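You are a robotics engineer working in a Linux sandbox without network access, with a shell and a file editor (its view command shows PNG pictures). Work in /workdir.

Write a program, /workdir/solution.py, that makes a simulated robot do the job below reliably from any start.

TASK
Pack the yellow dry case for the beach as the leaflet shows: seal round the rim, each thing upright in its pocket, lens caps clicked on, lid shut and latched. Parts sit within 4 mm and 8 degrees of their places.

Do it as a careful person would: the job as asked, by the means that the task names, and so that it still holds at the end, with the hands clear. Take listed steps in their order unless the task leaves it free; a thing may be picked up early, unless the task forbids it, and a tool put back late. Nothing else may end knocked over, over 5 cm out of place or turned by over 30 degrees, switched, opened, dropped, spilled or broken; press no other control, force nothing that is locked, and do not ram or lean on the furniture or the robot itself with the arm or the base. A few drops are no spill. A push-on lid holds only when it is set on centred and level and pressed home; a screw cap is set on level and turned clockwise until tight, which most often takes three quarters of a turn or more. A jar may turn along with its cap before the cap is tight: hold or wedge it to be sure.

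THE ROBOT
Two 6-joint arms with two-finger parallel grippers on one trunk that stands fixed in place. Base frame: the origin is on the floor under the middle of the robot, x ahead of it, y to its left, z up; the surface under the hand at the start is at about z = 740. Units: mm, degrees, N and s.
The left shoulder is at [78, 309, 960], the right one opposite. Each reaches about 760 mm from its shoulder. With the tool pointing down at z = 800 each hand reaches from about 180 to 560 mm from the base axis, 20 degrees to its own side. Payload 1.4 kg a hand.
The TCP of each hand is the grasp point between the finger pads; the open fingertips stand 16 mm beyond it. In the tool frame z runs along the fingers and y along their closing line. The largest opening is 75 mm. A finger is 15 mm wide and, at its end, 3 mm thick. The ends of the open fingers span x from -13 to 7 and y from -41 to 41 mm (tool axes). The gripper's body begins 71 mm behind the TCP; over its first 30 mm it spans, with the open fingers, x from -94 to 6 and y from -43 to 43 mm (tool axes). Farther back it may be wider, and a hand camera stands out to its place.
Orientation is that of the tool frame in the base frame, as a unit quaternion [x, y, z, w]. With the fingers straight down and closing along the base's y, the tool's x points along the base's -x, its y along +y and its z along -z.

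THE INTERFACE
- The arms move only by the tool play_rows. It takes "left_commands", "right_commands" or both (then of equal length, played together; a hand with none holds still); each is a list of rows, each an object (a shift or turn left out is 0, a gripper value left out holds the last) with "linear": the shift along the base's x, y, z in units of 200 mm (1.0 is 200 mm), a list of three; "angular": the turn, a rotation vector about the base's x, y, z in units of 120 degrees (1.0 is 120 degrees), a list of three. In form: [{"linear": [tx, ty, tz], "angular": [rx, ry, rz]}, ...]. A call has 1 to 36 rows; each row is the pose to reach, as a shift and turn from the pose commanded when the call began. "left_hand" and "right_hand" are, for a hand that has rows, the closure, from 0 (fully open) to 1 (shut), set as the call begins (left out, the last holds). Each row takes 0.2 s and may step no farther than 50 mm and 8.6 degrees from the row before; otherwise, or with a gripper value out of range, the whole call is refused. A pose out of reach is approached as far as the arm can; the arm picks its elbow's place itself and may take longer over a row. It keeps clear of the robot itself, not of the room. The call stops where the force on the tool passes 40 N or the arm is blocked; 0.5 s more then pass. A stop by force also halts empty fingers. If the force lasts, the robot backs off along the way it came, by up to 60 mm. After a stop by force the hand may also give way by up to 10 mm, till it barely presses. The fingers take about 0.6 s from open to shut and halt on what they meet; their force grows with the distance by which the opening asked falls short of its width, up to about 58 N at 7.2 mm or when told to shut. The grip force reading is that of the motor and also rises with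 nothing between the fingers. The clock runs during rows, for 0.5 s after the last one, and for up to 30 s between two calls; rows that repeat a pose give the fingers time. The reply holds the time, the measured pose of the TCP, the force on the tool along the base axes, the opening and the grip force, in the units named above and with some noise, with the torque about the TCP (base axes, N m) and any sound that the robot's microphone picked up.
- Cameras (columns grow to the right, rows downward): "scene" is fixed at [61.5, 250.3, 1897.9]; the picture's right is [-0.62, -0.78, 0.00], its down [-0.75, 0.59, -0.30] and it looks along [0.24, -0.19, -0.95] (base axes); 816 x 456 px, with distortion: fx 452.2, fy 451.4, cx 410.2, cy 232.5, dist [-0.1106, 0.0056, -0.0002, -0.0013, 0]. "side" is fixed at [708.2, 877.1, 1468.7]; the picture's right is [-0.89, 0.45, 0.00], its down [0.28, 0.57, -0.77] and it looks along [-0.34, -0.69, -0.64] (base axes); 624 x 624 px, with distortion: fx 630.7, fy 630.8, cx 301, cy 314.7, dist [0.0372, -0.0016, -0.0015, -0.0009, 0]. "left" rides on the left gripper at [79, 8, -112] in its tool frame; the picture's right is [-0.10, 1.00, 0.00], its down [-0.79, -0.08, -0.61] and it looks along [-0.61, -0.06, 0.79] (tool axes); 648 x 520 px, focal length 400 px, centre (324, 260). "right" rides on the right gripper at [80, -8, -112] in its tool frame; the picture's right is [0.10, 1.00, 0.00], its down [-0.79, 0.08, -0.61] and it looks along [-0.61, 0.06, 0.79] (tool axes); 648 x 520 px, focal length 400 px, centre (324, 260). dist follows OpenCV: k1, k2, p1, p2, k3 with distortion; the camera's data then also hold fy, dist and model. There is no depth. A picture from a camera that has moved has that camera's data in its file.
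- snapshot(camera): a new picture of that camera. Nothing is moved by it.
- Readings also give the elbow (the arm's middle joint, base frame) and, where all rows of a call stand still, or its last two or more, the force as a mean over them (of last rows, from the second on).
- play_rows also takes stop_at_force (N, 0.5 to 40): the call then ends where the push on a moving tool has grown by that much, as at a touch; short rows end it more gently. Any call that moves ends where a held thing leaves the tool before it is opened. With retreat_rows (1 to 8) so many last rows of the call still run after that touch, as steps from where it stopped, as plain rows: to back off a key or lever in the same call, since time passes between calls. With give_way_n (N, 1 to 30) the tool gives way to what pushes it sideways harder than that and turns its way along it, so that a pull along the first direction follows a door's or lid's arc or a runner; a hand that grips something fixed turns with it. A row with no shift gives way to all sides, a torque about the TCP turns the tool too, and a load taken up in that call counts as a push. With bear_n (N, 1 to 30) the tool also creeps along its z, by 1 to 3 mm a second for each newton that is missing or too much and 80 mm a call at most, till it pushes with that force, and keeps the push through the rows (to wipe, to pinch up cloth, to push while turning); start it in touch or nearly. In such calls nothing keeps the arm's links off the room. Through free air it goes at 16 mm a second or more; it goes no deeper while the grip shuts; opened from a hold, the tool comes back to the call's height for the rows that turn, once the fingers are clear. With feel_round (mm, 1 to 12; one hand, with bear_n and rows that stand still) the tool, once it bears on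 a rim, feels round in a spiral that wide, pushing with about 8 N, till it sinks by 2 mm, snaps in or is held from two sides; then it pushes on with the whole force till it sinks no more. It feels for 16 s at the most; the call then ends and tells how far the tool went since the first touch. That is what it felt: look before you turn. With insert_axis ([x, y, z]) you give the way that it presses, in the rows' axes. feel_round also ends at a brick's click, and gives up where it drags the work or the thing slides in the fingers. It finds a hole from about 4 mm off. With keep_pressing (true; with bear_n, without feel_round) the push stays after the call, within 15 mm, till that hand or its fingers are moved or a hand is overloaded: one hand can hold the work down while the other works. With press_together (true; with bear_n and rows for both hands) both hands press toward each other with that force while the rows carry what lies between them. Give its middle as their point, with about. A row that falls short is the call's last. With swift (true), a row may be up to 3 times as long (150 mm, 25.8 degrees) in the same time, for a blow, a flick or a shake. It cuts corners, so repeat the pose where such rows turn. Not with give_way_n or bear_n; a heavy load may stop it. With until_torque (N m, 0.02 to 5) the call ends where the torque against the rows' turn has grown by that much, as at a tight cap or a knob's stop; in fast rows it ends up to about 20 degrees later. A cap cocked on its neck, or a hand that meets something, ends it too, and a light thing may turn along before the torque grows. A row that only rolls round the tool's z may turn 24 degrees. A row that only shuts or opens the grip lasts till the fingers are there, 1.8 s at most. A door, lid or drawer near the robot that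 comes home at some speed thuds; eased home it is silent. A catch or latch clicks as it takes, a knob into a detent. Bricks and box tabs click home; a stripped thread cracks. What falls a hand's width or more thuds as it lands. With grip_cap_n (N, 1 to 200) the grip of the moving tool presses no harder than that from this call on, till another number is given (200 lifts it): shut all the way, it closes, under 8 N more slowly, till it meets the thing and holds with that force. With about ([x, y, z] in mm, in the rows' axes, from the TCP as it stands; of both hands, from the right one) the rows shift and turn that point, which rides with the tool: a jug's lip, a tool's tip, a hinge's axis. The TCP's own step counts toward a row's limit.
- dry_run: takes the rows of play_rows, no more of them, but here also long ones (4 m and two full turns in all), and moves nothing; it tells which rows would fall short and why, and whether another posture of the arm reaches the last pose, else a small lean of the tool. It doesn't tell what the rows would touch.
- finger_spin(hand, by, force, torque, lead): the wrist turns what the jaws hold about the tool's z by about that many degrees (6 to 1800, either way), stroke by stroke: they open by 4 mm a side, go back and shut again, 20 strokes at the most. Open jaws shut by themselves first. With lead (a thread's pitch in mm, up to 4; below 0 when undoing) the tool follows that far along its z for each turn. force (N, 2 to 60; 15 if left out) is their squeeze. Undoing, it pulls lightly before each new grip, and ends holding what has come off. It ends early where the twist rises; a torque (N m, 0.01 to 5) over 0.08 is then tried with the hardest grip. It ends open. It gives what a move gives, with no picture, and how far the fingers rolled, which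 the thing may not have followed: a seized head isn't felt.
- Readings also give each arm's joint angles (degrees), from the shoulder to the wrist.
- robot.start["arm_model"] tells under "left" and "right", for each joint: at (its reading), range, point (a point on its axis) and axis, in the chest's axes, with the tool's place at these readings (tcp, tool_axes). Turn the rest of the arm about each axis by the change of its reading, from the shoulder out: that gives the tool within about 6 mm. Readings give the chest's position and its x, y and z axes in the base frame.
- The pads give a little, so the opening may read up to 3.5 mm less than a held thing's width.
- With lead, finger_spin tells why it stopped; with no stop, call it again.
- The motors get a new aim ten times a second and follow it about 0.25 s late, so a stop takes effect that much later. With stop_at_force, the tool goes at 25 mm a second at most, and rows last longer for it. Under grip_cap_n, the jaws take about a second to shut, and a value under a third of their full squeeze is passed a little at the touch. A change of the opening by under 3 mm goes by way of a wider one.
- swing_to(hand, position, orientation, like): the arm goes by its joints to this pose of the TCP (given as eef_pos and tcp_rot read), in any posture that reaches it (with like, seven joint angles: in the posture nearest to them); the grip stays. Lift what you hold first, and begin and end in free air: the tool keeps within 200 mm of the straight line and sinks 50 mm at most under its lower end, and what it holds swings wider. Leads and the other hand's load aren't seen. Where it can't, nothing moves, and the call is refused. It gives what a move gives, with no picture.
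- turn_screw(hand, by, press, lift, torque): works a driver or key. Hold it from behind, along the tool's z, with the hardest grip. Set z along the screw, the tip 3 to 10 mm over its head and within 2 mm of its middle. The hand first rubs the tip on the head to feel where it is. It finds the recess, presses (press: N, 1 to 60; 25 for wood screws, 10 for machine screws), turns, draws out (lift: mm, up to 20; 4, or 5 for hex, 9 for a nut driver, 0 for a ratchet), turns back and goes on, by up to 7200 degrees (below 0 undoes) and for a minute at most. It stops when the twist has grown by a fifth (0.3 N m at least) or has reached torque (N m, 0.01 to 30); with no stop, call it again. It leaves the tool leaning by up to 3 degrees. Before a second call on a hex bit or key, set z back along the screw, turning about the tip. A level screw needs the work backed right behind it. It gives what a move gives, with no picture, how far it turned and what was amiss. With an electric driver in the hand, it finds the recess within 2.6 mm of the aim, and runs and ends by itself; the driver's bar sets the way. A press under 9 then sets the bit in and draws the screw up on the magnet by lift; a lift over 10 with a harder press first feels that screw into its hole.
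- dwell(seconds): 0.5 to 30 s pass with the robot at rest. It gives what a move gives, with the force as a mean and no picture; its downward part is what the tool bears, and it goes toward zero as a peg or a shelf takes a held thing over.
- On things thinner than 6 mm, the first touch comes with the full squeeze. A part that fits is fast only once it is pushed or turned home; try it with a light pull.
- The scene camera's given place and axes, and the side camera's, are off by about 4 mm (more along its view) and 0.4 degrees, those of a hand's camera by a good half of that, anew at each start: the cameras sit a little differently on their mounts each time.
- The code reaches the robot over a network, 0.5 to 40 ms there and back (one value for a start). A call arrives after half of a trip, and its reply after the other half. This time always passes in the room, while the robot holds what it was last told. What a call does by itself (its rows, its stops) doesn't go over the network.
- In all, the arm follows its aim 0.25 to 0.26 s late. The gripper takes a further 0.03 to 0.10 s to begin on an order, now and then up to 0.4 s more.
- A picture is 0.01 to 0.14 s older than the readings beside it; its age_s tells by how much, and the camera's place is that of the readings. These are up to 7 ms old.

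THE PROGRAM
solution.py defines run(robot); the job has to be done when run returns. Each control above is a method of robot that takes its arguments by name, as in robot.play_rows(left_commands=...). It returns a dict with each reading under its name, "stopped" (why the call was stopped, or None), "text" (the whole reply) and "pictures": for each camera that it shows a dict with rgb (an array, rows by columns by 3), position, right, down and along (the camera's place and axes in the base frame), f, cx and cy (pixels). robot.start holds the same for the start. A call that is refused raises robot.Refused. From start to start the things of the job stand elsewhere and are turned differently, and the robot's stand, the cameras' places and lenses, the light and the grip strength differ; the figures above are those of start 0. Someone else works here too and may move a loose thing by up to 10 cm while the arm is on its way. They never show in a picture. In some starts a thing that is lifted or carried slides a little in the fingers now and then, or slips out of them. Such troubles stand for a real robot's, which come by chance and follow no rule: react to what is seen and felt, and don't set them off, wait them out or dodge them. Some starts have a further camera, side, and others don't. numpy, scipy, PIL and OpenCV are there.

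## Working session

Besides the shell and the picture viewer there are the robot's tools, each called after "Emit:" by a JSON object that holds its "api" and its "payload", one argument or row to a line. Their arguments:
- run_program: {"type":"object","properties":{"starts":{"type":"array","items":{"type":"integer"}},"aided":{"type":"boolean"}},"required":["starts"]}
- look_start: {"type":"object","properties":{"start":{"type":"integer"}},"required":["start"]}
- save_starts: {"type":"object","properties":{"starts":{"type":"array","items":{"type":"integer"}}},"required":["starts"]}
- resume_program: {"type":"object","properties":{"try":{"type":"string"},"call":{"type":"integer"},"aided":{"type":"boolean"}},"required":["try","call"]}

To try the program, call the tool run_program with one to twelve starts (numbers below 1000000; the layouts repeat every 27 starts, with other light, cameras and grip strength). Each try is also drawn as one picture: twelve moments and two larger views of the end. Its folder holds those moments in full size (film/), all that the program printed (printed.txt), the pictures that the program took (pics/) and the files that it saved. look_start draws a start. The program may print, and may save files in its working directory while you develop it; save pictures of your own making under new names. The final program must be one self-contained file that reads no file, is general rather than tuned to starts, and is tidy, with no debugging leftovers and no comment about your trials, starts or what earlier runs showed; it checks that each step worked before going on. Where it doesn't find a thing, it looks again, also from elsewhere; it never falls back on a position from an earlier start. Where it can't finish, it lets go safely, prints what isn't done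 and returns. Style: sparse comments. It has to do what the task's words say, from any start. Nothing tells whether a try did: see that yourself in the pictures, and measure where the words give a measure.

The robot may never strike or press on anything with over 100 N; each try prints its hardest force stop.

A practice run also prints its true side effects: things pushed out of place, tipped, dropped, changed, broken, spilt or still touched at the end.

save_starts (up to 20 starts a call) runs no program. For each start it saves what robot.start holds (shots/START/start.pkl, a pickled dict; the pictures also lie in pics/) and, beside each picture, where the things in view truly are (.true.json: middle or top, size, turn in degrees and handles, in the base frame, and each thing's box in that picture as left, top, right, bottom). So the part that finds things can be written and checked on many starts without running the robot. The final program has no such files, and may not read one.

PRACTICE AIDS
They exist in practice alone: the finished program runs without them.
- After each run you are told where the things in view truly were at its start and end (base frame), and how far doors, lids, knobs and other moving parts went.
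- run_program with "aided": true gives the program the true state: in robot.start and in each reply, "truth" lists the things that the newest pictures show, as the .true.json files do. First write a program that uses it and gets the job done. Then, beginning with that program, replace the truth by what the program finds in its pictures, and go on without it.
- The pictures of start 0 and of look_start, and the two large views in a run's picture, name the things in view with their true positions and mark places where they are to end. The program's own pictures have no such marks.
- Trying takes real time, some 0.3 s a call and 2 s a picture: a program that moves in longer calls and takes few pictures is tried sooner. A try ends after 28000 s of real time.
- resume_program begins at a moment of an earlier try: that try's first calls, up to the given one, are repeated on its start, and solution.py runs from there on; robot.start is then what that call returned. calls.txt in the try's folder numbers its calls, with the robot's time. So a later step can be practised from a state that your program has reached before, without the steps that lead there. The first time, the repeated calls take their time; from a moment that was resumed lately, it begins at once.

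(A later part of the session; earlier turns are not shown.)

```bash
cd /workdir && wc src/*.py && ls && cat dev/rec.py dev/skip.py && cat g.sh
```

```text
   142    713   4538 src/a_geom.py
   146   1192   8018 src/b_shapes.py
   158    992   7215 src/c_plan.py
   482   3246  24068 src/d_vision.py
   167    904   7668 src/e_arm.py
   584   4149  33025 src/f_world.py
   314   2148  15845 src/g_grasp.py
   428   2279  19533 src/h_pack.py
   181    875   7789 src/i_close.py
  2602  16498 127699 total
armerr.py
bench.py
bshow.py
cal.py
case.pkl
casedim.py
cmds.py
dev
dims.py
ed.py
faces.py
fb.py
fc.py
fd.py
fd.sh
feas.py
fitcase.py
fs.py
g.sh
hf.py
idb.py
ih.py
ih2.py
ih3.py
je.py
lay.py
lib.py
lsd.py
m.py
mk.py
mk2.py
mkw.py
mont.py
ov.py
pics
pm.py
res.py
runs
shots
sl.py
solution.py
src
src_v1
src_v2
src_v3
src_v4
start0
sv.py
sv0.txt
sv1.txt
t.py
t2.py
wl.py


import pickle as _pk, time as _tm, traceback as _tb, sys as _sys, copy as _cp
np.set_printoptions(precision=1,suppress=True,linewidth=250)
_NM={'wide lens':'wide lens','macro lens':'macro lens','large lens cap':'large cap','small lens cap':'small cap','orange power bank':'power bank','spare phone':'phone','spare battery':'battery','silica gel canister':'canister','pocket card reader':'card reader','camera card':'card','case seal':'seal','dry case':'case','slotted block':'stand'}
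def _tT(t): return flat(*t['centre'][:2],t['yaw'],t['foot_top_z'][0])
LIMIT=3600
class Rec:
    """records calls"""
    def __init__(s,robot):
        s._r=robot; s.start=robot.start; s.Refused=robot.Refused; s.log=[]; s.t0=_tm.time(); s.n=0; s.out=open('o.txt','w')
    def __getattr__(s,name):
        def f(**k):
            s.n+=1
            if _tm.time()-s.t0>LIMIT: raise RuntimeError('dev time limit')
            try: r=getattr(s._r,name)(**k)
            except s.Refused as e: s.log.append(dict(n=s.n,call=name,args=k,refused=str(e))); print(s.n,'REFUSED',e,file=s.out); raise
            s.log.append(dict(n=s.n,call=name,args=k,reply={a:(b if a!='pictures' else {c:{x:y for x,y in p.items() if x!='rgb'} for c,p in b.items()}) for a,b in r.items()}))
            ex=[x for x in r['text'].split('\n') if not x.startswith(('left_','right_','chest','t:','taken','stops so far')) and 'joints allow' not in x]
            if ex and name!='snapshot': print(s.n,'TEXT',' | '.join(ex)[:260],file=s.out,flush=True)
            return r
        return f
def NOTE(tag,fit=None,world=None,**k):
    e=dict(n=REC.n,tag=tag,**k);s=' '.join(f'{a}={str(b).replace("np.float64","")}' for a,b in k.items())
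    if fit:
        s+=f' q={fit.quality:.2f}/{fit.count}';e['T']=fit.sources[0][1]@fit.T;e['eye']=fit.sources[0][0].T
        e['marks']=[(x.uv.astype(np.float32),*np.float32(x.measure(3))) for x in fit.sights(fit.step)]
    if world:
        w=_cp.copy(world);w.robot=w.scene=w.state=None
        e['world']=_cp.deepcopy(dict(vars(w),arms=[{a:b for a,b in vars(x).items() if a not in('robot','state')} for x in w.arms],loose=[(t.name,t.T) for t in w.loose]))
    REC.log.append(e);print(REC.n,tag,' '.join(s.split()).replace('[ ','['),file=REC.out,flush=True)
def restore(robot,d):
    w=World(robot)
    for k,v in d.items():
        if k not in('robot','scene','state','arms','loose'): setattr(w,k,v)
    for a,x in zip(w.arms,d['arms']): vars(a).update(x)
    w.loose=[Thing(*t) for t in d['loose']]
    return w
_run=globals().get('run')
def run(robot):
    global REC
    REC=Rec(robot); t=_tm.process_time()
    try: globals().get('main',_run)(REC)
    except Exception: _tb.print_exc(limit=-4,file=_sys.stdout);_tb.print_exc(limit=-4,file=REC.out)
    finally: print(REC.n,'cpu',round(_tm.process_time()-t),file=REC.out,flush=True);_pk.dump(dict(start=robot.start,log=REC.log),open('log.pkl','wb'))

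def finish(world):
    for place in PLACES:
        if place not in world.filled:
            try: pack(world, place)
            except Setback as t:
                NOTE("SKIP",why=str(t)); print("SKIP",t)
                if 'lens' in place[0]: return
    shut_lid(world)
    for side in (-1, 1):
        shut_latch(world, side)
    print("done")
#!/bin/bash
# g.sh RUN : the unusual lines of each start
for d in /workdir/runs/$1*; do echo "== $(basename $d)"; awk '
/ plan /{ if(p!="" && ($1-n>33 || odd)) print p" ["$1-n"]" buf; p=$0; n=$1; buf=""; odd=($0~/passes=[1-9]|name=tab/); next}
/SETBACK|SLID|SKIP|moved|elsewhere|REFUSED|Error|latch angle|found/ || (/TEXT/ && !/heard: (snap|click)$/){ if(p=="") print; else {buf=buf"\n    "substr($0,1,130); odd=1}}
/cpu/{print p buf; print}' $d/o.txt | cut -c1-150; done
```

```bash
cd /workdir && cat src/f_world.py src/g_grasp.py
```

```text
# ---------------------------------------------------------------- what is where

@lru_cache
def rim_points(name):
    a, b, height = SHAPES[name].size / (2, 2, 1)
    if name == "seal":
        rims = [rectangle_edges((0, 0), half, 0, GREY, spacing, 0) for half, spacing in (((136, 93), 12), ((a, 8), 400))]
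    elif SHAPES[name].is_round:
        rims = [circle_edges((0, 0), a, z, GREY, 12) for z in (0, height)]
    else:
        rims = [rectangle_edges((0, 0), (a, b), z, GREY, min(12, 2 * a), 0) for z in (0, height)]
    return np.vstack(rims)[:, :3]


class Thing:
    def __init__(self, name, T):
        self.name, self.T, self.shape = name, T, SHAPES[name]
        self.is_sure, self.may_be_upended, self.failed_grips, self.origin = T is not None, False, [], np.zeros(2)

    @property
    def centre(self):
        return apply(self.T, (0, 0, self.shape.height / 2))

    @property
    def foot(self):
        return np.r_[self.centre[:2], self.balls(self.T)[:, 2].min()]

    def misgivings(self, poses):
        """A cost for tool poses that are turned much like one that failed."""
        return sum(2 * np.exp(3 * ((poses * T)[..., :3, :3].sum((-1, -2)) - 3)) for T in self.failed_grips)

    def solids(self, margin=0.0):
        if self.name == "seal":
            return [Solid(self.T @ shift(*at), (-a, -b, 0), (a, b, 12), margin=margin) for a, b, at in SEAL_BARS]
        a, b, height = self.shape.size / (2, 2, 1)
        return [Solid(self.T, (-a, -b, 0), (a, b, height), self.shape.is_round, margin)]

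    def balls(self, T):
        """Points on the thing's edges if it stood at T, as balls."""
        points = apply(T, rim_points(self.name))
        return np.c_[points, np.zeros(len(points))]


def lid_solids(T):
    return [Solid(T, (-134, -91, LID_TOP - 4), (134, 91, LID_TOP)), Solid(T, (-22, -111, 48), (22, -90, 56)),
            *[Solid(T @ shift(side * LATCH_X), (-15, -101, 48), (15, -90, 54)) for side in (-1, 1)],
            *[Solid(T @ shift(*at), (1 - a, 1 - b, 47), (a - 1, b - 1, LID_TOP - 2)) for a, b, at in SEAL_BARS[:4]]]


def latch_solids(T):
    return [Solid(T, (-15, -8, 0), (15, -2, 56)), Solid(T, (-15, -8, 0), (15, 5, 40))]


def tray_solids(T):
    (a, b), (c, d) = LIP, LIP_OUTER
    solids = [Solid(T, (-BODY[0], -BODY[1], 0), (*BODY, FOAM_Z)), Solid(T, (-100, 96, 20), (100, 108, 54))]
    for S in (T, T @ rot(2, 180)):
        solids += [Solid(S, (a, -d, 0), (c, d, LIP_Z)), Solid(S, (-c, b, 0), (c, d, LIP_Z))]
    return solids + [Solid(T @ shift(side * LATCH_X), (-22, -108, 12), (22, -94, 30)) for side in (-1, 1)]


def fine_grain(view, thing):
    return min(max(thing.shape.size.max() / 36, norm(thing.centre - view.eye) / 220), 4)


def park_pose(hand, turn=0):
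    return fk(hand, (-SIGN[hand] * turn, -52, 115, 80, 0, 0))


class World:
    """Keeps the places of everything, and calibrates the arms by what they see."""

    def __init__(self, robot):
        self.robot, self.state = robot, dict(robot.start)
        self.arms = [Arm(robot, hand, self.state) for hand in HANDS]
        self.case = self.leaflet = self.scene = None
        self.scene_error = np.eye(4)
        self.loose, self.filled = [], []
        self.lid, self.latches = LID_OPEN, {-1: LATCH_OPEN, 1: LATCH_OPEN}
        self.wall_y, self.front_x = -520.0, 150
        spread = [1.6, 1.2, 1.4, 4, 3, 4, 0.03, 0.08, 0.5]
        self.covariance = np.diag(np.square(spread * 2 + [7, 7, 1.5]))

    # ---- obstacles

    def other(self, arm):
        return self.arms[arm is self.arms[0]]

    def packed(self):
        return [Thing(name, self.case @ shift(x, y, z)) for name, x, y, z in self.filled]

    def room_solids(self):
        base = np.eye(4)
        solids = [Solid(base, (-999, -1500, 0), (1500, 1500, TABLE_Z)),
                  Solid(base, (-200, -420, 793), (161, 420, 853), margin=4), Solid(base, (-70, -40, 0), (10, 40, 1400)),
                  Solid(base, (-999, -1500, 0), (1500, self.wall_y, 1400))]
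        if self.leaflet is not None:
            solids.append(Solid(self.leaflet @ LEAFLET_LEAN, (-212, 0, 0), (212, 4, 298), margin=10))
        return solids

    def case_solids(self, lid=True, latches=(-1, 1)):
        if self.case is None:
            return []
        solids = tray_solids(self.case) + [s for thing in self.packed() for s in thing.solids()]
        solids += [s for side in latches for s in latch_solids(self.case @ latch_frame(side, self.latches[side]))]
        return solids + lid_solids(self.case @ lid_frame(self.lid)) * lid

    def fixtures(self, but=(), **parts):
        """Everything that stands about, except the given things."""
        return self.room_solids() + self.case_solids(**parts) + [
            s for thing in self.loose if thing not in but for s in thing.solids(1.5 * (thing.name != "stand"))]

    def solids(self, arm=None, but=(), **parts):
        """The same with the other arm."""
        return self.fixtures(but, **parts) + [
            s for a in self.arms if a is not arm for s in arm_solids(a.hand, ik(a.hand, a.pose))]

    def shelves(self):
        """The bodies of the case and the stand, each with the height and colour of its top."""
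        stands = [(thing.solids()[0], TABLE_Z + thing.shape.height, WOOD) for thing in self.loose if thing.name == "stand"]
        return [(tray_solids(self.case)[0], TABLE_Z + FOAM_Z, FOAM)] + stands

    def surface(self, point):
        """Height and colour of what is under a point."""
        below = np.r_[point[:2], TABLE_Z + 9]
        return next((top for body, *top in self.shelves() if body.distance(below) < 0), (TABLE_Z, GREY))

    def ground(self, thing):
        return GREY if thing.shape.is_large else self.surface(thing.centre)[1]

    def above_shelves(self, solids):
        return [s for s in solids if all(s.distance(body.T[:3, 3]) > -8.5 for body, _, _ in self.shelves())]

    def sunk(self, thing):
        """How deep the thing's foot stands in a slot or pocket."""
        return 0 if thing.shape.is_large else max(self.surface(thing.centre)[0] - max(thing.foot[2], TABLE_Z), 0)

    def riders(self, stand):
        return [t for t in self.loose if stand.name == "stand" and t is not stand and self.surface(t.centre)[1] == WOOD]

    def bedded(self, name, T):
        """The pose laid flat on what is under it; None if that is more than a small change."""
        thing, up = Thing(name, T), T[2, :3]
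        up = up * ((1, 1, 0) if thing.shape.is_round and abs(up[2]) < 0.7 else abs(up) == abs(up).max())
        thing.T = shift(*thing.centre) @ exp6(np.r_[0, 0, 0, np.cross(T[:3, :3] @ up, UP) / RAD]) @ shift(*-thing.centre) @ T
        B = shift(z=(TABLE_Z if thing.shape.is_large else self.surface(thing.centre)[0]) - thing.foot[2]) @ thing.T
        return B if abs(thing.balls(B) - thing.balls(T)).max() < 5 else None

    def screens(self, arm=None, but=()):
        """What blocks the view; the lid is clear."""
        return self.solids(arm, but, lid=False)[1:]

    # ---- calibration

    def correct(self, arm, view, fit):
        """Kalman update of the joint errors and the case's place. Gives the case's pose as this view shows it."""
        seen = arm.mount @ inv(view.T) @ fit.T
        x = prior = np.r_[self.arms[0].errors, self.arms[1].errors, self.case[:2, 3], yaw_of(self.case)]
        own = slice(0, 9) if arm is self.arms[0] else slice(9, 18)

        def misfit(x):
            return log6(inv(flat(*x[18:])) @ arm.true(view.read, x[own]) @ seen)

        noise = 3 * fit.covariance + np.diag(np.square([1.1, 1.1, 0.9, 0.2, 0.2, 0.2]))
        P = self.covariance + np.diag(np.square(([0.015] * 6 + [0] * 3) * 2 + [0.15, 0.15, 0.05]))
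        for k in range(3):
            r = misfit(x)
            H = np.array([misfit(x + 0.01 * e) - r for e in np.eye(21)]).T * 100
            if k == 0 and r @ np.linalg.solve(H @ P @ H.T + noise, r) > 45:
                NOTE("case moved", r=r)
                P += np.diag(np.square([0] * 18 + [50, 50, 20]))
            K = P @ H.T @ inv(H @ P @ H.T + noise)
            x = prior - K @ (r + H @ (prior - x))
        self.covariance = P - K @ H @ P
        self.arms[0].errors, self.arms[1].errors, self.case = x[:9], x[9:18], flat(*x[18:])
        view.T = arm.true(view.read) @ arm.mount
        return arm.true(view.read) @ seen

    def fit_mount(self, arm, view):
        fit = Fit([finger_source(view, arm.opening)], np.eye(4), (1.4, 1.4, 2.5, 0.2, 0.2, 0.2), arm.mount)
        if fit.quality > 0.5:
            arm.mount = inv(fit.T) @ arm.mount
        return fit.quality > 0.5

    def fit_case(self, view, extra=(), but=(), doubt=1.0):
        """Edge fit of the case, widening the search if need be; None if it is not seen."""
        things = self.loose + self.packed() * bool(self.lid)
        screens = [s for thing in things if thing not in but for s in thing.solids()] + list(extra)
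        source = case_source(view, self.filled, screens + self.room_solids()[1:2], not self.lid)
        spread = np.array([1.5, 1.5, 1.2, 0.3, 0.3, 0.5])
        fit = Fit([source], self.case, spread * doubt)
        if fit.quality < 0.62:
            turns = rot(2, yaw_of(self.case) + np.arange(-24, 25, 3))
            starts = [self.case]
            for _, T in search(view, CASE, self.case[:2, 3], 125, turns, 4, screens)[:1]:
                # Either the case has shifted, or the camera points another way than is read.
                a, b = (apply(C, (0, 0, FOAM_Z)) - view.eye for C in (self.case, T))
                swivel = exp6(np.r_[0, 0, 0, np.cross(a, b) / (a @ b) / RAD]) @ rot(2, yaw_of(inv(self.case) @ T))
                starts += [T, shift(*view.eye) @ swivel @ shift(*-view.eye) @ self.case][:2 if doubt > 3 else 1]
            wide = [Fit([source], T, spread * [3, 3, doubt, doubt, doubt, 3]) for T in starts]
            fit = max([fit] + [f for f in wide if f.count > 70], key=lambda f: f.quality + 0.08 * (f is fit))
        NOTE("case", fit=fit, d=log6(inv(self.case) @ fit.T))
        return fit if fit.quality > 0.5 and fit.count > 30 else None

    def follow_case(self, arm, view, thing):
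        """If the thing is at the case, sets the view so that it shows the case just where it is reckoned to be."""
        if self.shelves()[0][0].distance(thing.centre) < 60:
            fit = self.fit_case(view, but=[thing], doubt=1.5)
            if fit:
                seen = self.correct(arm, view, fit)
                view.T = self.case @ inv(seen) @ view.T

    def view_case(self, point, arm=None):
        """Takes a fresh fix of the case, looking at a point of it. Gives the view and the case's pose in it."""
        views = []
        for distance in (270, 310, 350):
            arm, view = self.look_at(apply(self.case, point), distance, (), views, arm)
            views.append(view)
            fit = self.fit_case(view, doubt=1.5)
            if fit:
                return view, self.correct(arm, view, fit)
        raise Setback("the %s case is not to be seen" % ("open" if self.lid else "shut"))

    def calibrate(self, arm):
        """Looks at the case from postures that differ as much as possible."""
        if not self.fit_mount(arm, arm.view_of(self.robot.start["pictures"][arm.hand])):
            self.fit_mount(arm, arm.look())
        used, good = [], 0
        while good < 5:
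            if len(used) == 10:
                raise Setback("the %s camera does not find the case" % arm.hand)
            distance, room = ((340, 50), (290, 40), (250, 30))[min(good, 2)]
            poses = self.vantages(arm, apply(self.case, (0, 0, FOAM_Z)), (distance, distance + 60), room)
            q = ik(arm.hand, poses) * [3, 2, 2, 1.5, 1.5, 1]
            k = norm(q[:, None] - used, axis=2).min(1).argmax() if used else 0
            used.append(q[k])
            arm.travel(poses[k], self.solids(arm), 75)
            view = arm.look()
            fit = self.fit_case(view, doubt=(6, 3.5, 2.5, 2, 2)[good])
            if fit:
                self.correct(arm, view, fit)
                good += 1

    # ---- looking

    def vantages(self, arm, point, distances, room=20, but=(), steepest=42):
        """Clear poses whose camera looks at the point, the most downward views first."""
        eye, ray = arm.mount[:3, 3], arm.mount[:3, :3] @ (0, -0.28, 0.96)
        away = point - shoulder(arm.hand)
        heading = np.arctan2(away[1], away[0]) / RAD
        yaw, lean, side = np.mgrid[-100:101:20, -15:61:7.5, -20:21:20].reshape(3, -1)
        turns = rot(2, heading) @ rot(1, -lean) @ rot(0, side) @ rot(2, yaw) @ rot(1, 180)
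        poses = np.vstack([shift(*point) @ turns @ shift(*-(eye + d * ray)) for d in distances])
        slant = np.arccos(-poses[:, 2, :3] @ ray) / RAD
        keep = (arm.slack(poses) > 7) & (slant < steepest)
        poses = poses[keep][np.argsort(slant[keep] + 0.12 * abs(ik(arm.hand, poses[keep])[:, 5]))]
        poses = poses[arm_clearance(arm.hand, ik(arm.hand, poses), 75, self.solids(arm), enough=room + 1.0) > room]
        eyes = (poses @ arm.mount)[:, :3, 3]
        walls = [solid_planes(s, 6) for s in self.solids(arm, but)[1:] if s.distance(point) > 12]
        open_view = ~hidden(eyes, point, walls)
        if not open_view.any() and steepest < 60:
            return self.vantages(arm, point, [*distances, max(distances) + 80], room, but, steepest + 10)
        if not len(poses):
            raise Setback("nowhere to look from")
        return poses[open_view] if open_view.any() else poses

    def park(self, arm, turn=0):
        if norm(gap(arm.pose, park_pose(arm.hand, turn))) > 25:
            arm.travel(park_pose(arm.hand, turn), self.solids(arm))

    def view_scene(self, rank=0):
        """A picture from above, with the arms where they hide least (or second least, and so on)."""
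        x, y = np.mgrid[200:720:25, -450:700:25].reshape(2, -1)
        eye = np.array(self.robot.start["pictures"]["scene"]["position"])
        for arm in self.arms:
            def cover(turn):
                bodies = [solid_planes(s) for s in arm_solids(arm.hand, ik(arm.hand, park_pose(arm.hand, turn)))]
                return hidden(np.c_[x, y, TABLE_Z + 0 * x], eye, bodies).sum()
            self.park(arm, sorted((0, 25, 50), key=cover)[rank % 3])
        picture = self.robot.snapshot(camera="scene")["pictures"]["scene"]
        return View(picture, self.scene_error @ camera_pose(picture))

    def find_furniture(self):
        for attempt in range(3):
            view = self.scene = self.view_scene(-attempt)
            screens = self.screens()
            found = sweep(view, CASE, (250, -350), (720, 550), 330, turns_for(CASE, 7), 7, screens)
            if found and found[0][0] > 0.5:
                break
        else:
            raise Setback("the case is not to be seen")
        self.case = Fit([case_source(view, solids=screens)], found[0][1], (5, 5, 0, 0, 0, 2.5)).T
        found = sweep(view, LEAFLET, (480, -520), (900, 520), 180, rot(2, np.arange(-112, -66, 4)), 9, screens)
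        if found and found[0][0] > 0.5:
< truncated lines 297-606 >
...t * RAD) for a in (7, -6))), yaw, tilt)


def tipped(x, y, z, tilt):
    """The same with the fingertips, rather than the TCP, over x and y."""
    return dipped(x - 11 * np.sin(tilt * RAD), y, z, 0, tilt)


def columns(rows):
    return tuple(np.array(column) for column in zip(*rows))


def clears_palm(name, grasp):
    return Thing(name, None).balls(inv(grasp))[:, 2].min() > -46


def seal_grasps():
    rows = []
    for tilt, side in itertools.product(range(-20, 66, 5), (-1, 1)):
        for face, wall, stations in ((0, 89.8, (-105, -70, -35, 0, 40, 80)), (90, 132.9, (-64, -46, -28, 28, 55))):
            rows += [(rot(2, face) @ tipped(along, side * wall, 4.5, tilt), 6, 0, (tilt / 32) ** 2 + ((along + 30) / 45) ** 2)
                     for along in stations]
    return columns(rows)


@lru_cache
def top_grasps(name, lean=0):
    """Tool poses in the thing's frame, its extent across and along the pads, and a cost."""
    if name == "seal":
        return seal_grasps()
    shape, rows = SHAPES[name], []
    faces = (0, 90) if name in ("battery", "card reader") else (0, 180) if shape.turn == 360 else (0,)
    depths = (-5.5,) if "cap" in name else (10, 6) if "lens" in name else (-2, -6) if name == "card" else (8, 2, -4)
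    pivot = shift(z=shape.height * (0.3 if shape.turn == 360 else 0.7))
    for face, (rank, depth), tilt in itertools.product(faces, enumerate(depths), range(-45, 76, 5)):
        length, width = shape.size[:2][::-1 if face == 90 else 1]
        for along in (0, -15, -30, -45, 20) if length > 60 else (0,):
            G = dipped(along, 0, shape.height - depth - 16, 0, tilt)
            if abs(along) < length / 2 - 5 and clears_palm(name, rot(2, face) @ G):
                cost = (tilt / 32) ** 2 + 0.5 * rank ** 2 + (along / 22) ** 2 + 0.3 * (width > length)
                spread = 2 * (shape.height - pivot[2, 3]) * np.sin(abs(lean) * RAD)
                rows.append((rot(2, face) @ pivot @ rot(0, lean) @ inv(pivot) @ G, width + spread, length, cost))
    return columns(rows)


@lru_cache
def all_grasps(name):
    """Tool poses, widths and costs of the grasps from every side."""
    shape, rows = SHAPES[name], []
    for rest, face, tilt in itertools.product(shape.rests, (0, 90, 180, 270), range(-30, 46, 15)):
        back = inv(rot(2, face) @ rest)
        length, width, height = shape.size @ abs(back[:3, :3])
        if width > 67 or (shape.is_round and abs(back[0, 1]) < 0.5):
            continue
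        is_rolling = shape.is_round and abs(back[2, 0]) > 0.5
        depths = [height / 2 + 7] if is_rolling else sorted({min(depth, height - 1.2) for depth in (11, 20)})
        reach = 0 if shape.is_round and not is_rolling else max(0.4 * length - 4, 0)
        for depth, along in itertools.product(depths, sorted({-reach, 0, reach})):
            G = back @ tipped(along, 0, height - depth, tilt)
            cost = (tilt / 60) ** 2 + (along / 40) ** 2 + 8 / depth
            if clears_palm(name, G):
                rows += [(rot(2, turn) @ G, width, cost) for turn in range(0, 180 if shape.is_round else 1, 30)]
    return columns(rows)


def pose_costs(arm, poses, openings, solids, rise, upward=1.0, enough=7.0, leaves=True):
    """What it costs to work at each pose and to leave it; infinite where the arm cannot."""
    openings = np.broadcast_to(openings, len(poses))
    stations = [poses, way_out(poses, 20, upward), way_out(poses, HOVER, upward), shift(z=rise) @ poses][:4 if leaves else 1]
    free = np.min([arm.slack(P) for P in stations], 0)
    room = np.where(free > 2.5, enough, -1.0)
    for P, opening in itertools.product(stations, np.unique(openings)):
        k = np.flatnonzero((room > 0.5) & (openings == opening))
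        if len(k):
            room[k] = np.minimum(room[k], arm_clearance(arm.hand, ik(arm.hand, P[k]), opening, solids, None, enough))
    cost = (np.maximum(14 - free, 0) / 8) ** 3 + ((enough - room) / 5.5) ** 2
    return np.where((room > 0.5) & (openings < 80), cost, np.inf)


def cheapest(costs, count):
    order = np.argsort(costs)[:count]
    return order[np.isfinite(costs[order])]


class Hold:
    """A hand's grasp of a thing: the tool's pose in the thing's frame, and the same before the fingers close.

    The goal is where this grasp puts the thing; the meeting is where it takes the thing from the other hand.
    """

    def __init__(self, arm, thing, grasp, width, cost, goal=None):
        self.arm, self.thing, self.width, self.cost, self.goal = arm, thing, width, cost, goal
        self.grasp = self.reach = grasp
        self.opening = min(width + 14, 75)
        self.meeting, self.first_grasp, self.views = None, None, []

    @property
    def is_held(self):
        return self.first_grasp is not None and max(self.width - 5, 0.5) < self.arm.opening < self.width + 5

    @property
    def load(self):
        return self.thing.balls(inv(self.grasp))

    @property
    def pose(self):
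        return self.arm.pose @ inv(self.grasp)


class Access:
    """For each top grasp of a thing at T: the arm's cheapest tool pose, the opening it needs, and the cost."""

    def __init__(self, arm, thing, T, solids, spare, rise, skews=SQUARE):
        self.arm, self.thing, self.T = arm, thing, T
        self.grasps, self.widths = top_grasps(thing.name)[:2]
        self.cost = np.full(len(self.grasps), np.inf)
        self.poses, self.openings = np.zeros_like(self.grasps), np.zeros(len(self.grasps))
        turn = thing.shape.turn
        for (lean, twist), upward in itertools.product(skews, (1.0,) if skews is SQUARE else (1.0, 0.0)):
            if twist and turn != 180:
                continue
            G, width, length, cost = top_grasps(thing.name, lean)
            poses = T @ rot(2, np.arange(0, 360, turn or 15) + twist)[:, None] @ G
            opening = width + spare + length * np.sin(abs(twist) * RAD)
            costs = pose_costs(arm, poses.reshape(-1, 4, 4), np.tile(opening, len(poses)), solids, rise, upward)
            costs = costs.reshape(len(poses), -1) + cost / 2 + 0.6 * abs(lean) + 0.15 * abs(twist) + thing.misgivings(poses)
            k = np.flatnonzero(costs.min(0) < self.cost)
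            self.cost[k], self.openings[k], self.poses[k] = costs.min(0)[k], opening[k], poses[costs.argmin(0)[k], k]

    def taking(self, k, give=None):
        hold = Hold(self.arm, self.thing, self.grasps[k], self.widths[k], self.cost[k])
        hold.reach, hold.opening = inv(self.T) @ self.poses[k], min(self.openings[k], 75)
        if give:
            hold.goal, hold.cost = give.poses[k] @ inv(hold.grasp), hold.cost + give.cost[k]
        return hold

    def givings(self):
        turns = rot(2, np.arange(0, 360, self.thing.shape.turn or 30))
        return [Hold(self.arm, self.thing, G, self.widths[k], self.cost[k], self.poses[k] @ inv(G))
                for k in self.varied(40) for G in turns @ self.grasps[k]]

    def varied(self, count):
        """The cheapest grasps, leaving out those that are much like a cheaper one."""
        kept = []
        for k in cheapest(self.cost, 400):
            if len(kept) < count and all(norm(gap(self.grasps[k], self.grasps[j])) > 12 for j in kept):
                kept.append(k)
        return kept


def lying_holds(world, thing, solids):
    grasps, widths, costs = all_grasps(thing.name)
    poses = thing.T @ grasps
    k = np.flatnonzero(poses[:, 2, 2] < -0.3)
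    holds = []
    for arm in world.arms:
        total = costs[k] + thing.misgivings(poses[k]) + 2 + 2 * poses[k, 2, 2]
        total += pose_costs(arm, poses[k], widths[k] + 10, solids, world.sunk(thing) + 6)
        holds += [Hold(arm, thing, grasps[k[j]], widths[k[j]], total[j]) for j in cheapest(total, 10)]
    for hold in holds:
        hold.opening = min(hold.width + 10, 75)
    return holds


def pass_costs(hold, options):
    """What it costs each of the other hand's holds to take over; infinite where the grippers are in each other's way."""
    grasps = inv(hold.grasp) @ np.array([option.grasp for option in options])
    widths = np.array([option.width for option in options])
    solids = hand_solids(np.eye(4), hold.width)
    room = np.where(grasps[:, 2, 2] < 0.4, 14.0, -1.0)
    stations = [(grasps @ shift(z=-d), 14) for d in (0, 20, 45)] + [(shift(z=d) @ grasps, 0) for d in (0, 20, 45)]
    for (P, spare), width in itertools.product(stations, np.unique(widths)):
        k = np.flatnonzero((room > 3) & (widths == width))
        room[k] = np.minimum(room[k], clearance(moved_balls(P[k], hand_balls(width + spare)), solids, 14.0))
    return np.where(room > 3, [option.cost for option in options] + ((14 - room) / 6) ** 2 + PASS_COST, np.inf)


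def plan_meeting(world, hold, onward):
    """A pose, low and if possible beside the case, in which the thing can change hands; or None."""
    solids = world.fixtures([hold.thing])
    turns = np.tile(np.eye(4), (3000, 1, 1))
    turns[:, :3, :3] = Rotation.random(len(turns), random_state=0).as_matrix()
    across = turns[:, 1] @ (hold.grasp - onward.grasp)[:, 2] * SIGN[hold.arm.hand]
    turns = turns[np.argsort(-across)[:500]] @ shift(z=-hold.thing.shape.height / 2)
    T = np.vstack([shift(x, y, TABLE_Z + z) @ turns for x in (300, 380, 460) for y in (-160, -80, 0, 80, 160)
                   for z in (110, 160, 220)])
    stations = [(h, T @ h.grasp @ shift(z=-d)) for h in (hold, onward) for d in (0, HOVER)]
    free = np.min([h.arm.slack(P) for h, P in stations], 0)
    cost = (np.maximum(20 - free, 0) / 8) ** 2 + (T[:, 2, 3] + np.maximum(world.front_x + 115 - T[:, 0, 3], 0)) / 60
    cost -= np.minimum(norm(T[:, :2, 3] - world.case[:2, 3], axis=1), 220) / 100
    k = cheapest(np.where(free > 8, cost, np.inf), 600)
    for h, P in stations:
        k = k[arm_clearance(h.arm.hand, ik(h.arm.hand, P[k]), h.opening, solids, h.load) > 22]
    for j in k[:40]:
        giver = arm_solids(hold.arm.hand, ik(hold.arm.hand, stations[0][1][j]), hold.width)
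        balls = arm_balls(onward.arm.hand, [ik(onward.arm.hand, P[j]) for _, P in stations[2:]], onward.opening)
        if min(clearance(balls, giver[:3]).min(), clearance(balls[:, -13:], giver).min()) > 18:
            return T[j]
    return None


def outlook(holds, givings):
    """A guess at what is still to pay after each of one hand's holds: less if the other hand can take it straight home."""
    others = [giving for giving in givings if giving.arm is not holds[0].arm]
    detour = min(giving.cost + PASS_COST * (3.5 if giving in others else 2.5) for giving in givings)
    own = np.array([hold.cost for hold in holds])
    return np.min([own + detour] + [pass_costs(g, holds) + g.cost for g in others[::len(others) // 8 + 1]], 0) - own


def plan_passes(world, firsts, gives, limit=np.inf):
    """The cheapest run of holds that starts with one of the first and ends at the goal; or None."""
    thing, order, queue = gives[0].thing, itertools.count(), []
    givings = [giving for give in gives for giving in give.givings()]

    @lru_cache
    def go_betweens(arm):
        holds = [Hold(arm, thing, *row) for row in zip(*all_grasps(thing.name))]
        return holds, outlook(holds, givings)

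    def extend(chain, options, to_come):
        costs = chain[-1].cost + pass_costs(chain[-1], options)
        for k in cheapest(costs + to_come, 4):
            onward = copy(options[k])
            onward.cost = costs[k]
            heapq.heappush(queue, (costs[k] + to_come[k] - 1.5 * len(chain), next(order), chain + [onward], False))
            to_come[k] += 0.5

    for arm in world.arms if givings else ():
        holds = [hold for hold in firsts if hold.arm is arm]
        if holds:
            queue += [(hold.cost + cost, next(order), [hold], False) for hold, cost in zip(holds, outlook(holds, givings))]
    queue = sorted(queue)[:16]
    for _ in range(90):
        if not queue or queue[0][0] >= limit:
            break
        hope, _, chain, is_detour = heapq.heappop(queue)
        hold, other = chain[-1], world.other(chain[-1].arm)
        if is_detour:
            extend(chain, *go_betweens(other))
            continue
        if len(chain) > 1:
            hold.meeting = plan_meeting(world, *chain[-2:])
            if hold.meeting is None:
                continue
            if hold.goal is not None:
                return chain
        lasts = [giving for giving in givings if giving.arm is other]
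        if lasts:
            extend(chain, lasts, np.zeros(len(lasts)))
        heapq.heappush(queue, (hope + 0.1, next(order), chain, True))
    return None


def plan_gives(world, thing, place):
    name, x, y, z = place
    goal = world.case @ shift(x, y, LIP_Z - DEPTHS[name] if name == "seal" else z)
    for skews in (SQUARE, [(-3, 0), (3, 0)]):
        gives = [Access(arm, thing, goal, world.fixtures([thing]), 4, DEPTHS[name] + 6, skews) for arm in world.arms]
        if min(give.cost.min() for give in gives) < np.inf:
            break
    return gives


def plan_holds(world, thing, place):
    """The holds, hand after hand, that bring the thing to its place; or None."""
    solids, gives = world.fixtures([thing]), plan_gives(world, thing, place)
    chain, limit = None, np.inf
    for skews in SKEWS if lean_of(thing.T) < 40 else ():
        takes = [Access(arm, thing, thing.T, solids, 12, world.sunk(thing) + 6, skews) for arm in world.arms]
        for hold in [take.taking(k, give) for take, give in zip(takes, gives) for k in cheapest(take.cost + give.cost, 1)]:
            if hold.cost - PASS_COST < limit:
                chain, limit = [hold], hold.cost - PASS_COST
        if thing.name != "seal" and limit > PASS_COST:
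            passes = plan_passes(world, [take.taking(k) for take in takes for k in take.varied(60)], gives, limit)
            if passes and passes[-1].cost < limit + 1.5:
                chain, limit = passes, passes[-1].cost - 1.5
        if limit < 2.2 * PASS_COST:
            break
    return chain if chain or thing.name == "seal" else plan_passes(world, lying_holds(world, thing, solids), gives)


def plan_rests(world, hold):
    """Poses in which the held thing can be left, the best first: as it stood, or on a roomy patch of the table."""
    arm, thing = hold.arm, hold.thing
    solids = world.solids(arm, [thing])
    T = np.array([flat(x, y, yaw) @ rest for x in range(world.front_x + 100, 620, 50) for y in range(-400, 600, 50)
                  for yaw in range(0, 360, 30) for rest in thing.shape.rests if (rest @ hold.grasp)[2, 2] < -0.3])
    room = clearance(moved_balls(T, thing.balls(np.eye(4))), solids[1:], 60.0)
    cost = np.where(room > 10, norm(T[:, :3, 3] - thing.T[:3, 3], axis=1) / 150 - room / 15 - 2 * T[:, 2, 2], np.inf)
    T, cost = np.vstack([[thing.T], T]), np.r_[-10 if lean_of(thing.T) < 15 else np.inf, cost]
    k = cheapest(np.where(arm.slack(T @ hold.grasp) > 2.5, cost, np.inf), 400)
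    cost = cost[k] + pose_costs(arm, shift(z=2) @ T[k] @ hold.grasp, hold.width + 8, solids, 8)
    return T[k[cheapest(cost, 4)]]
```

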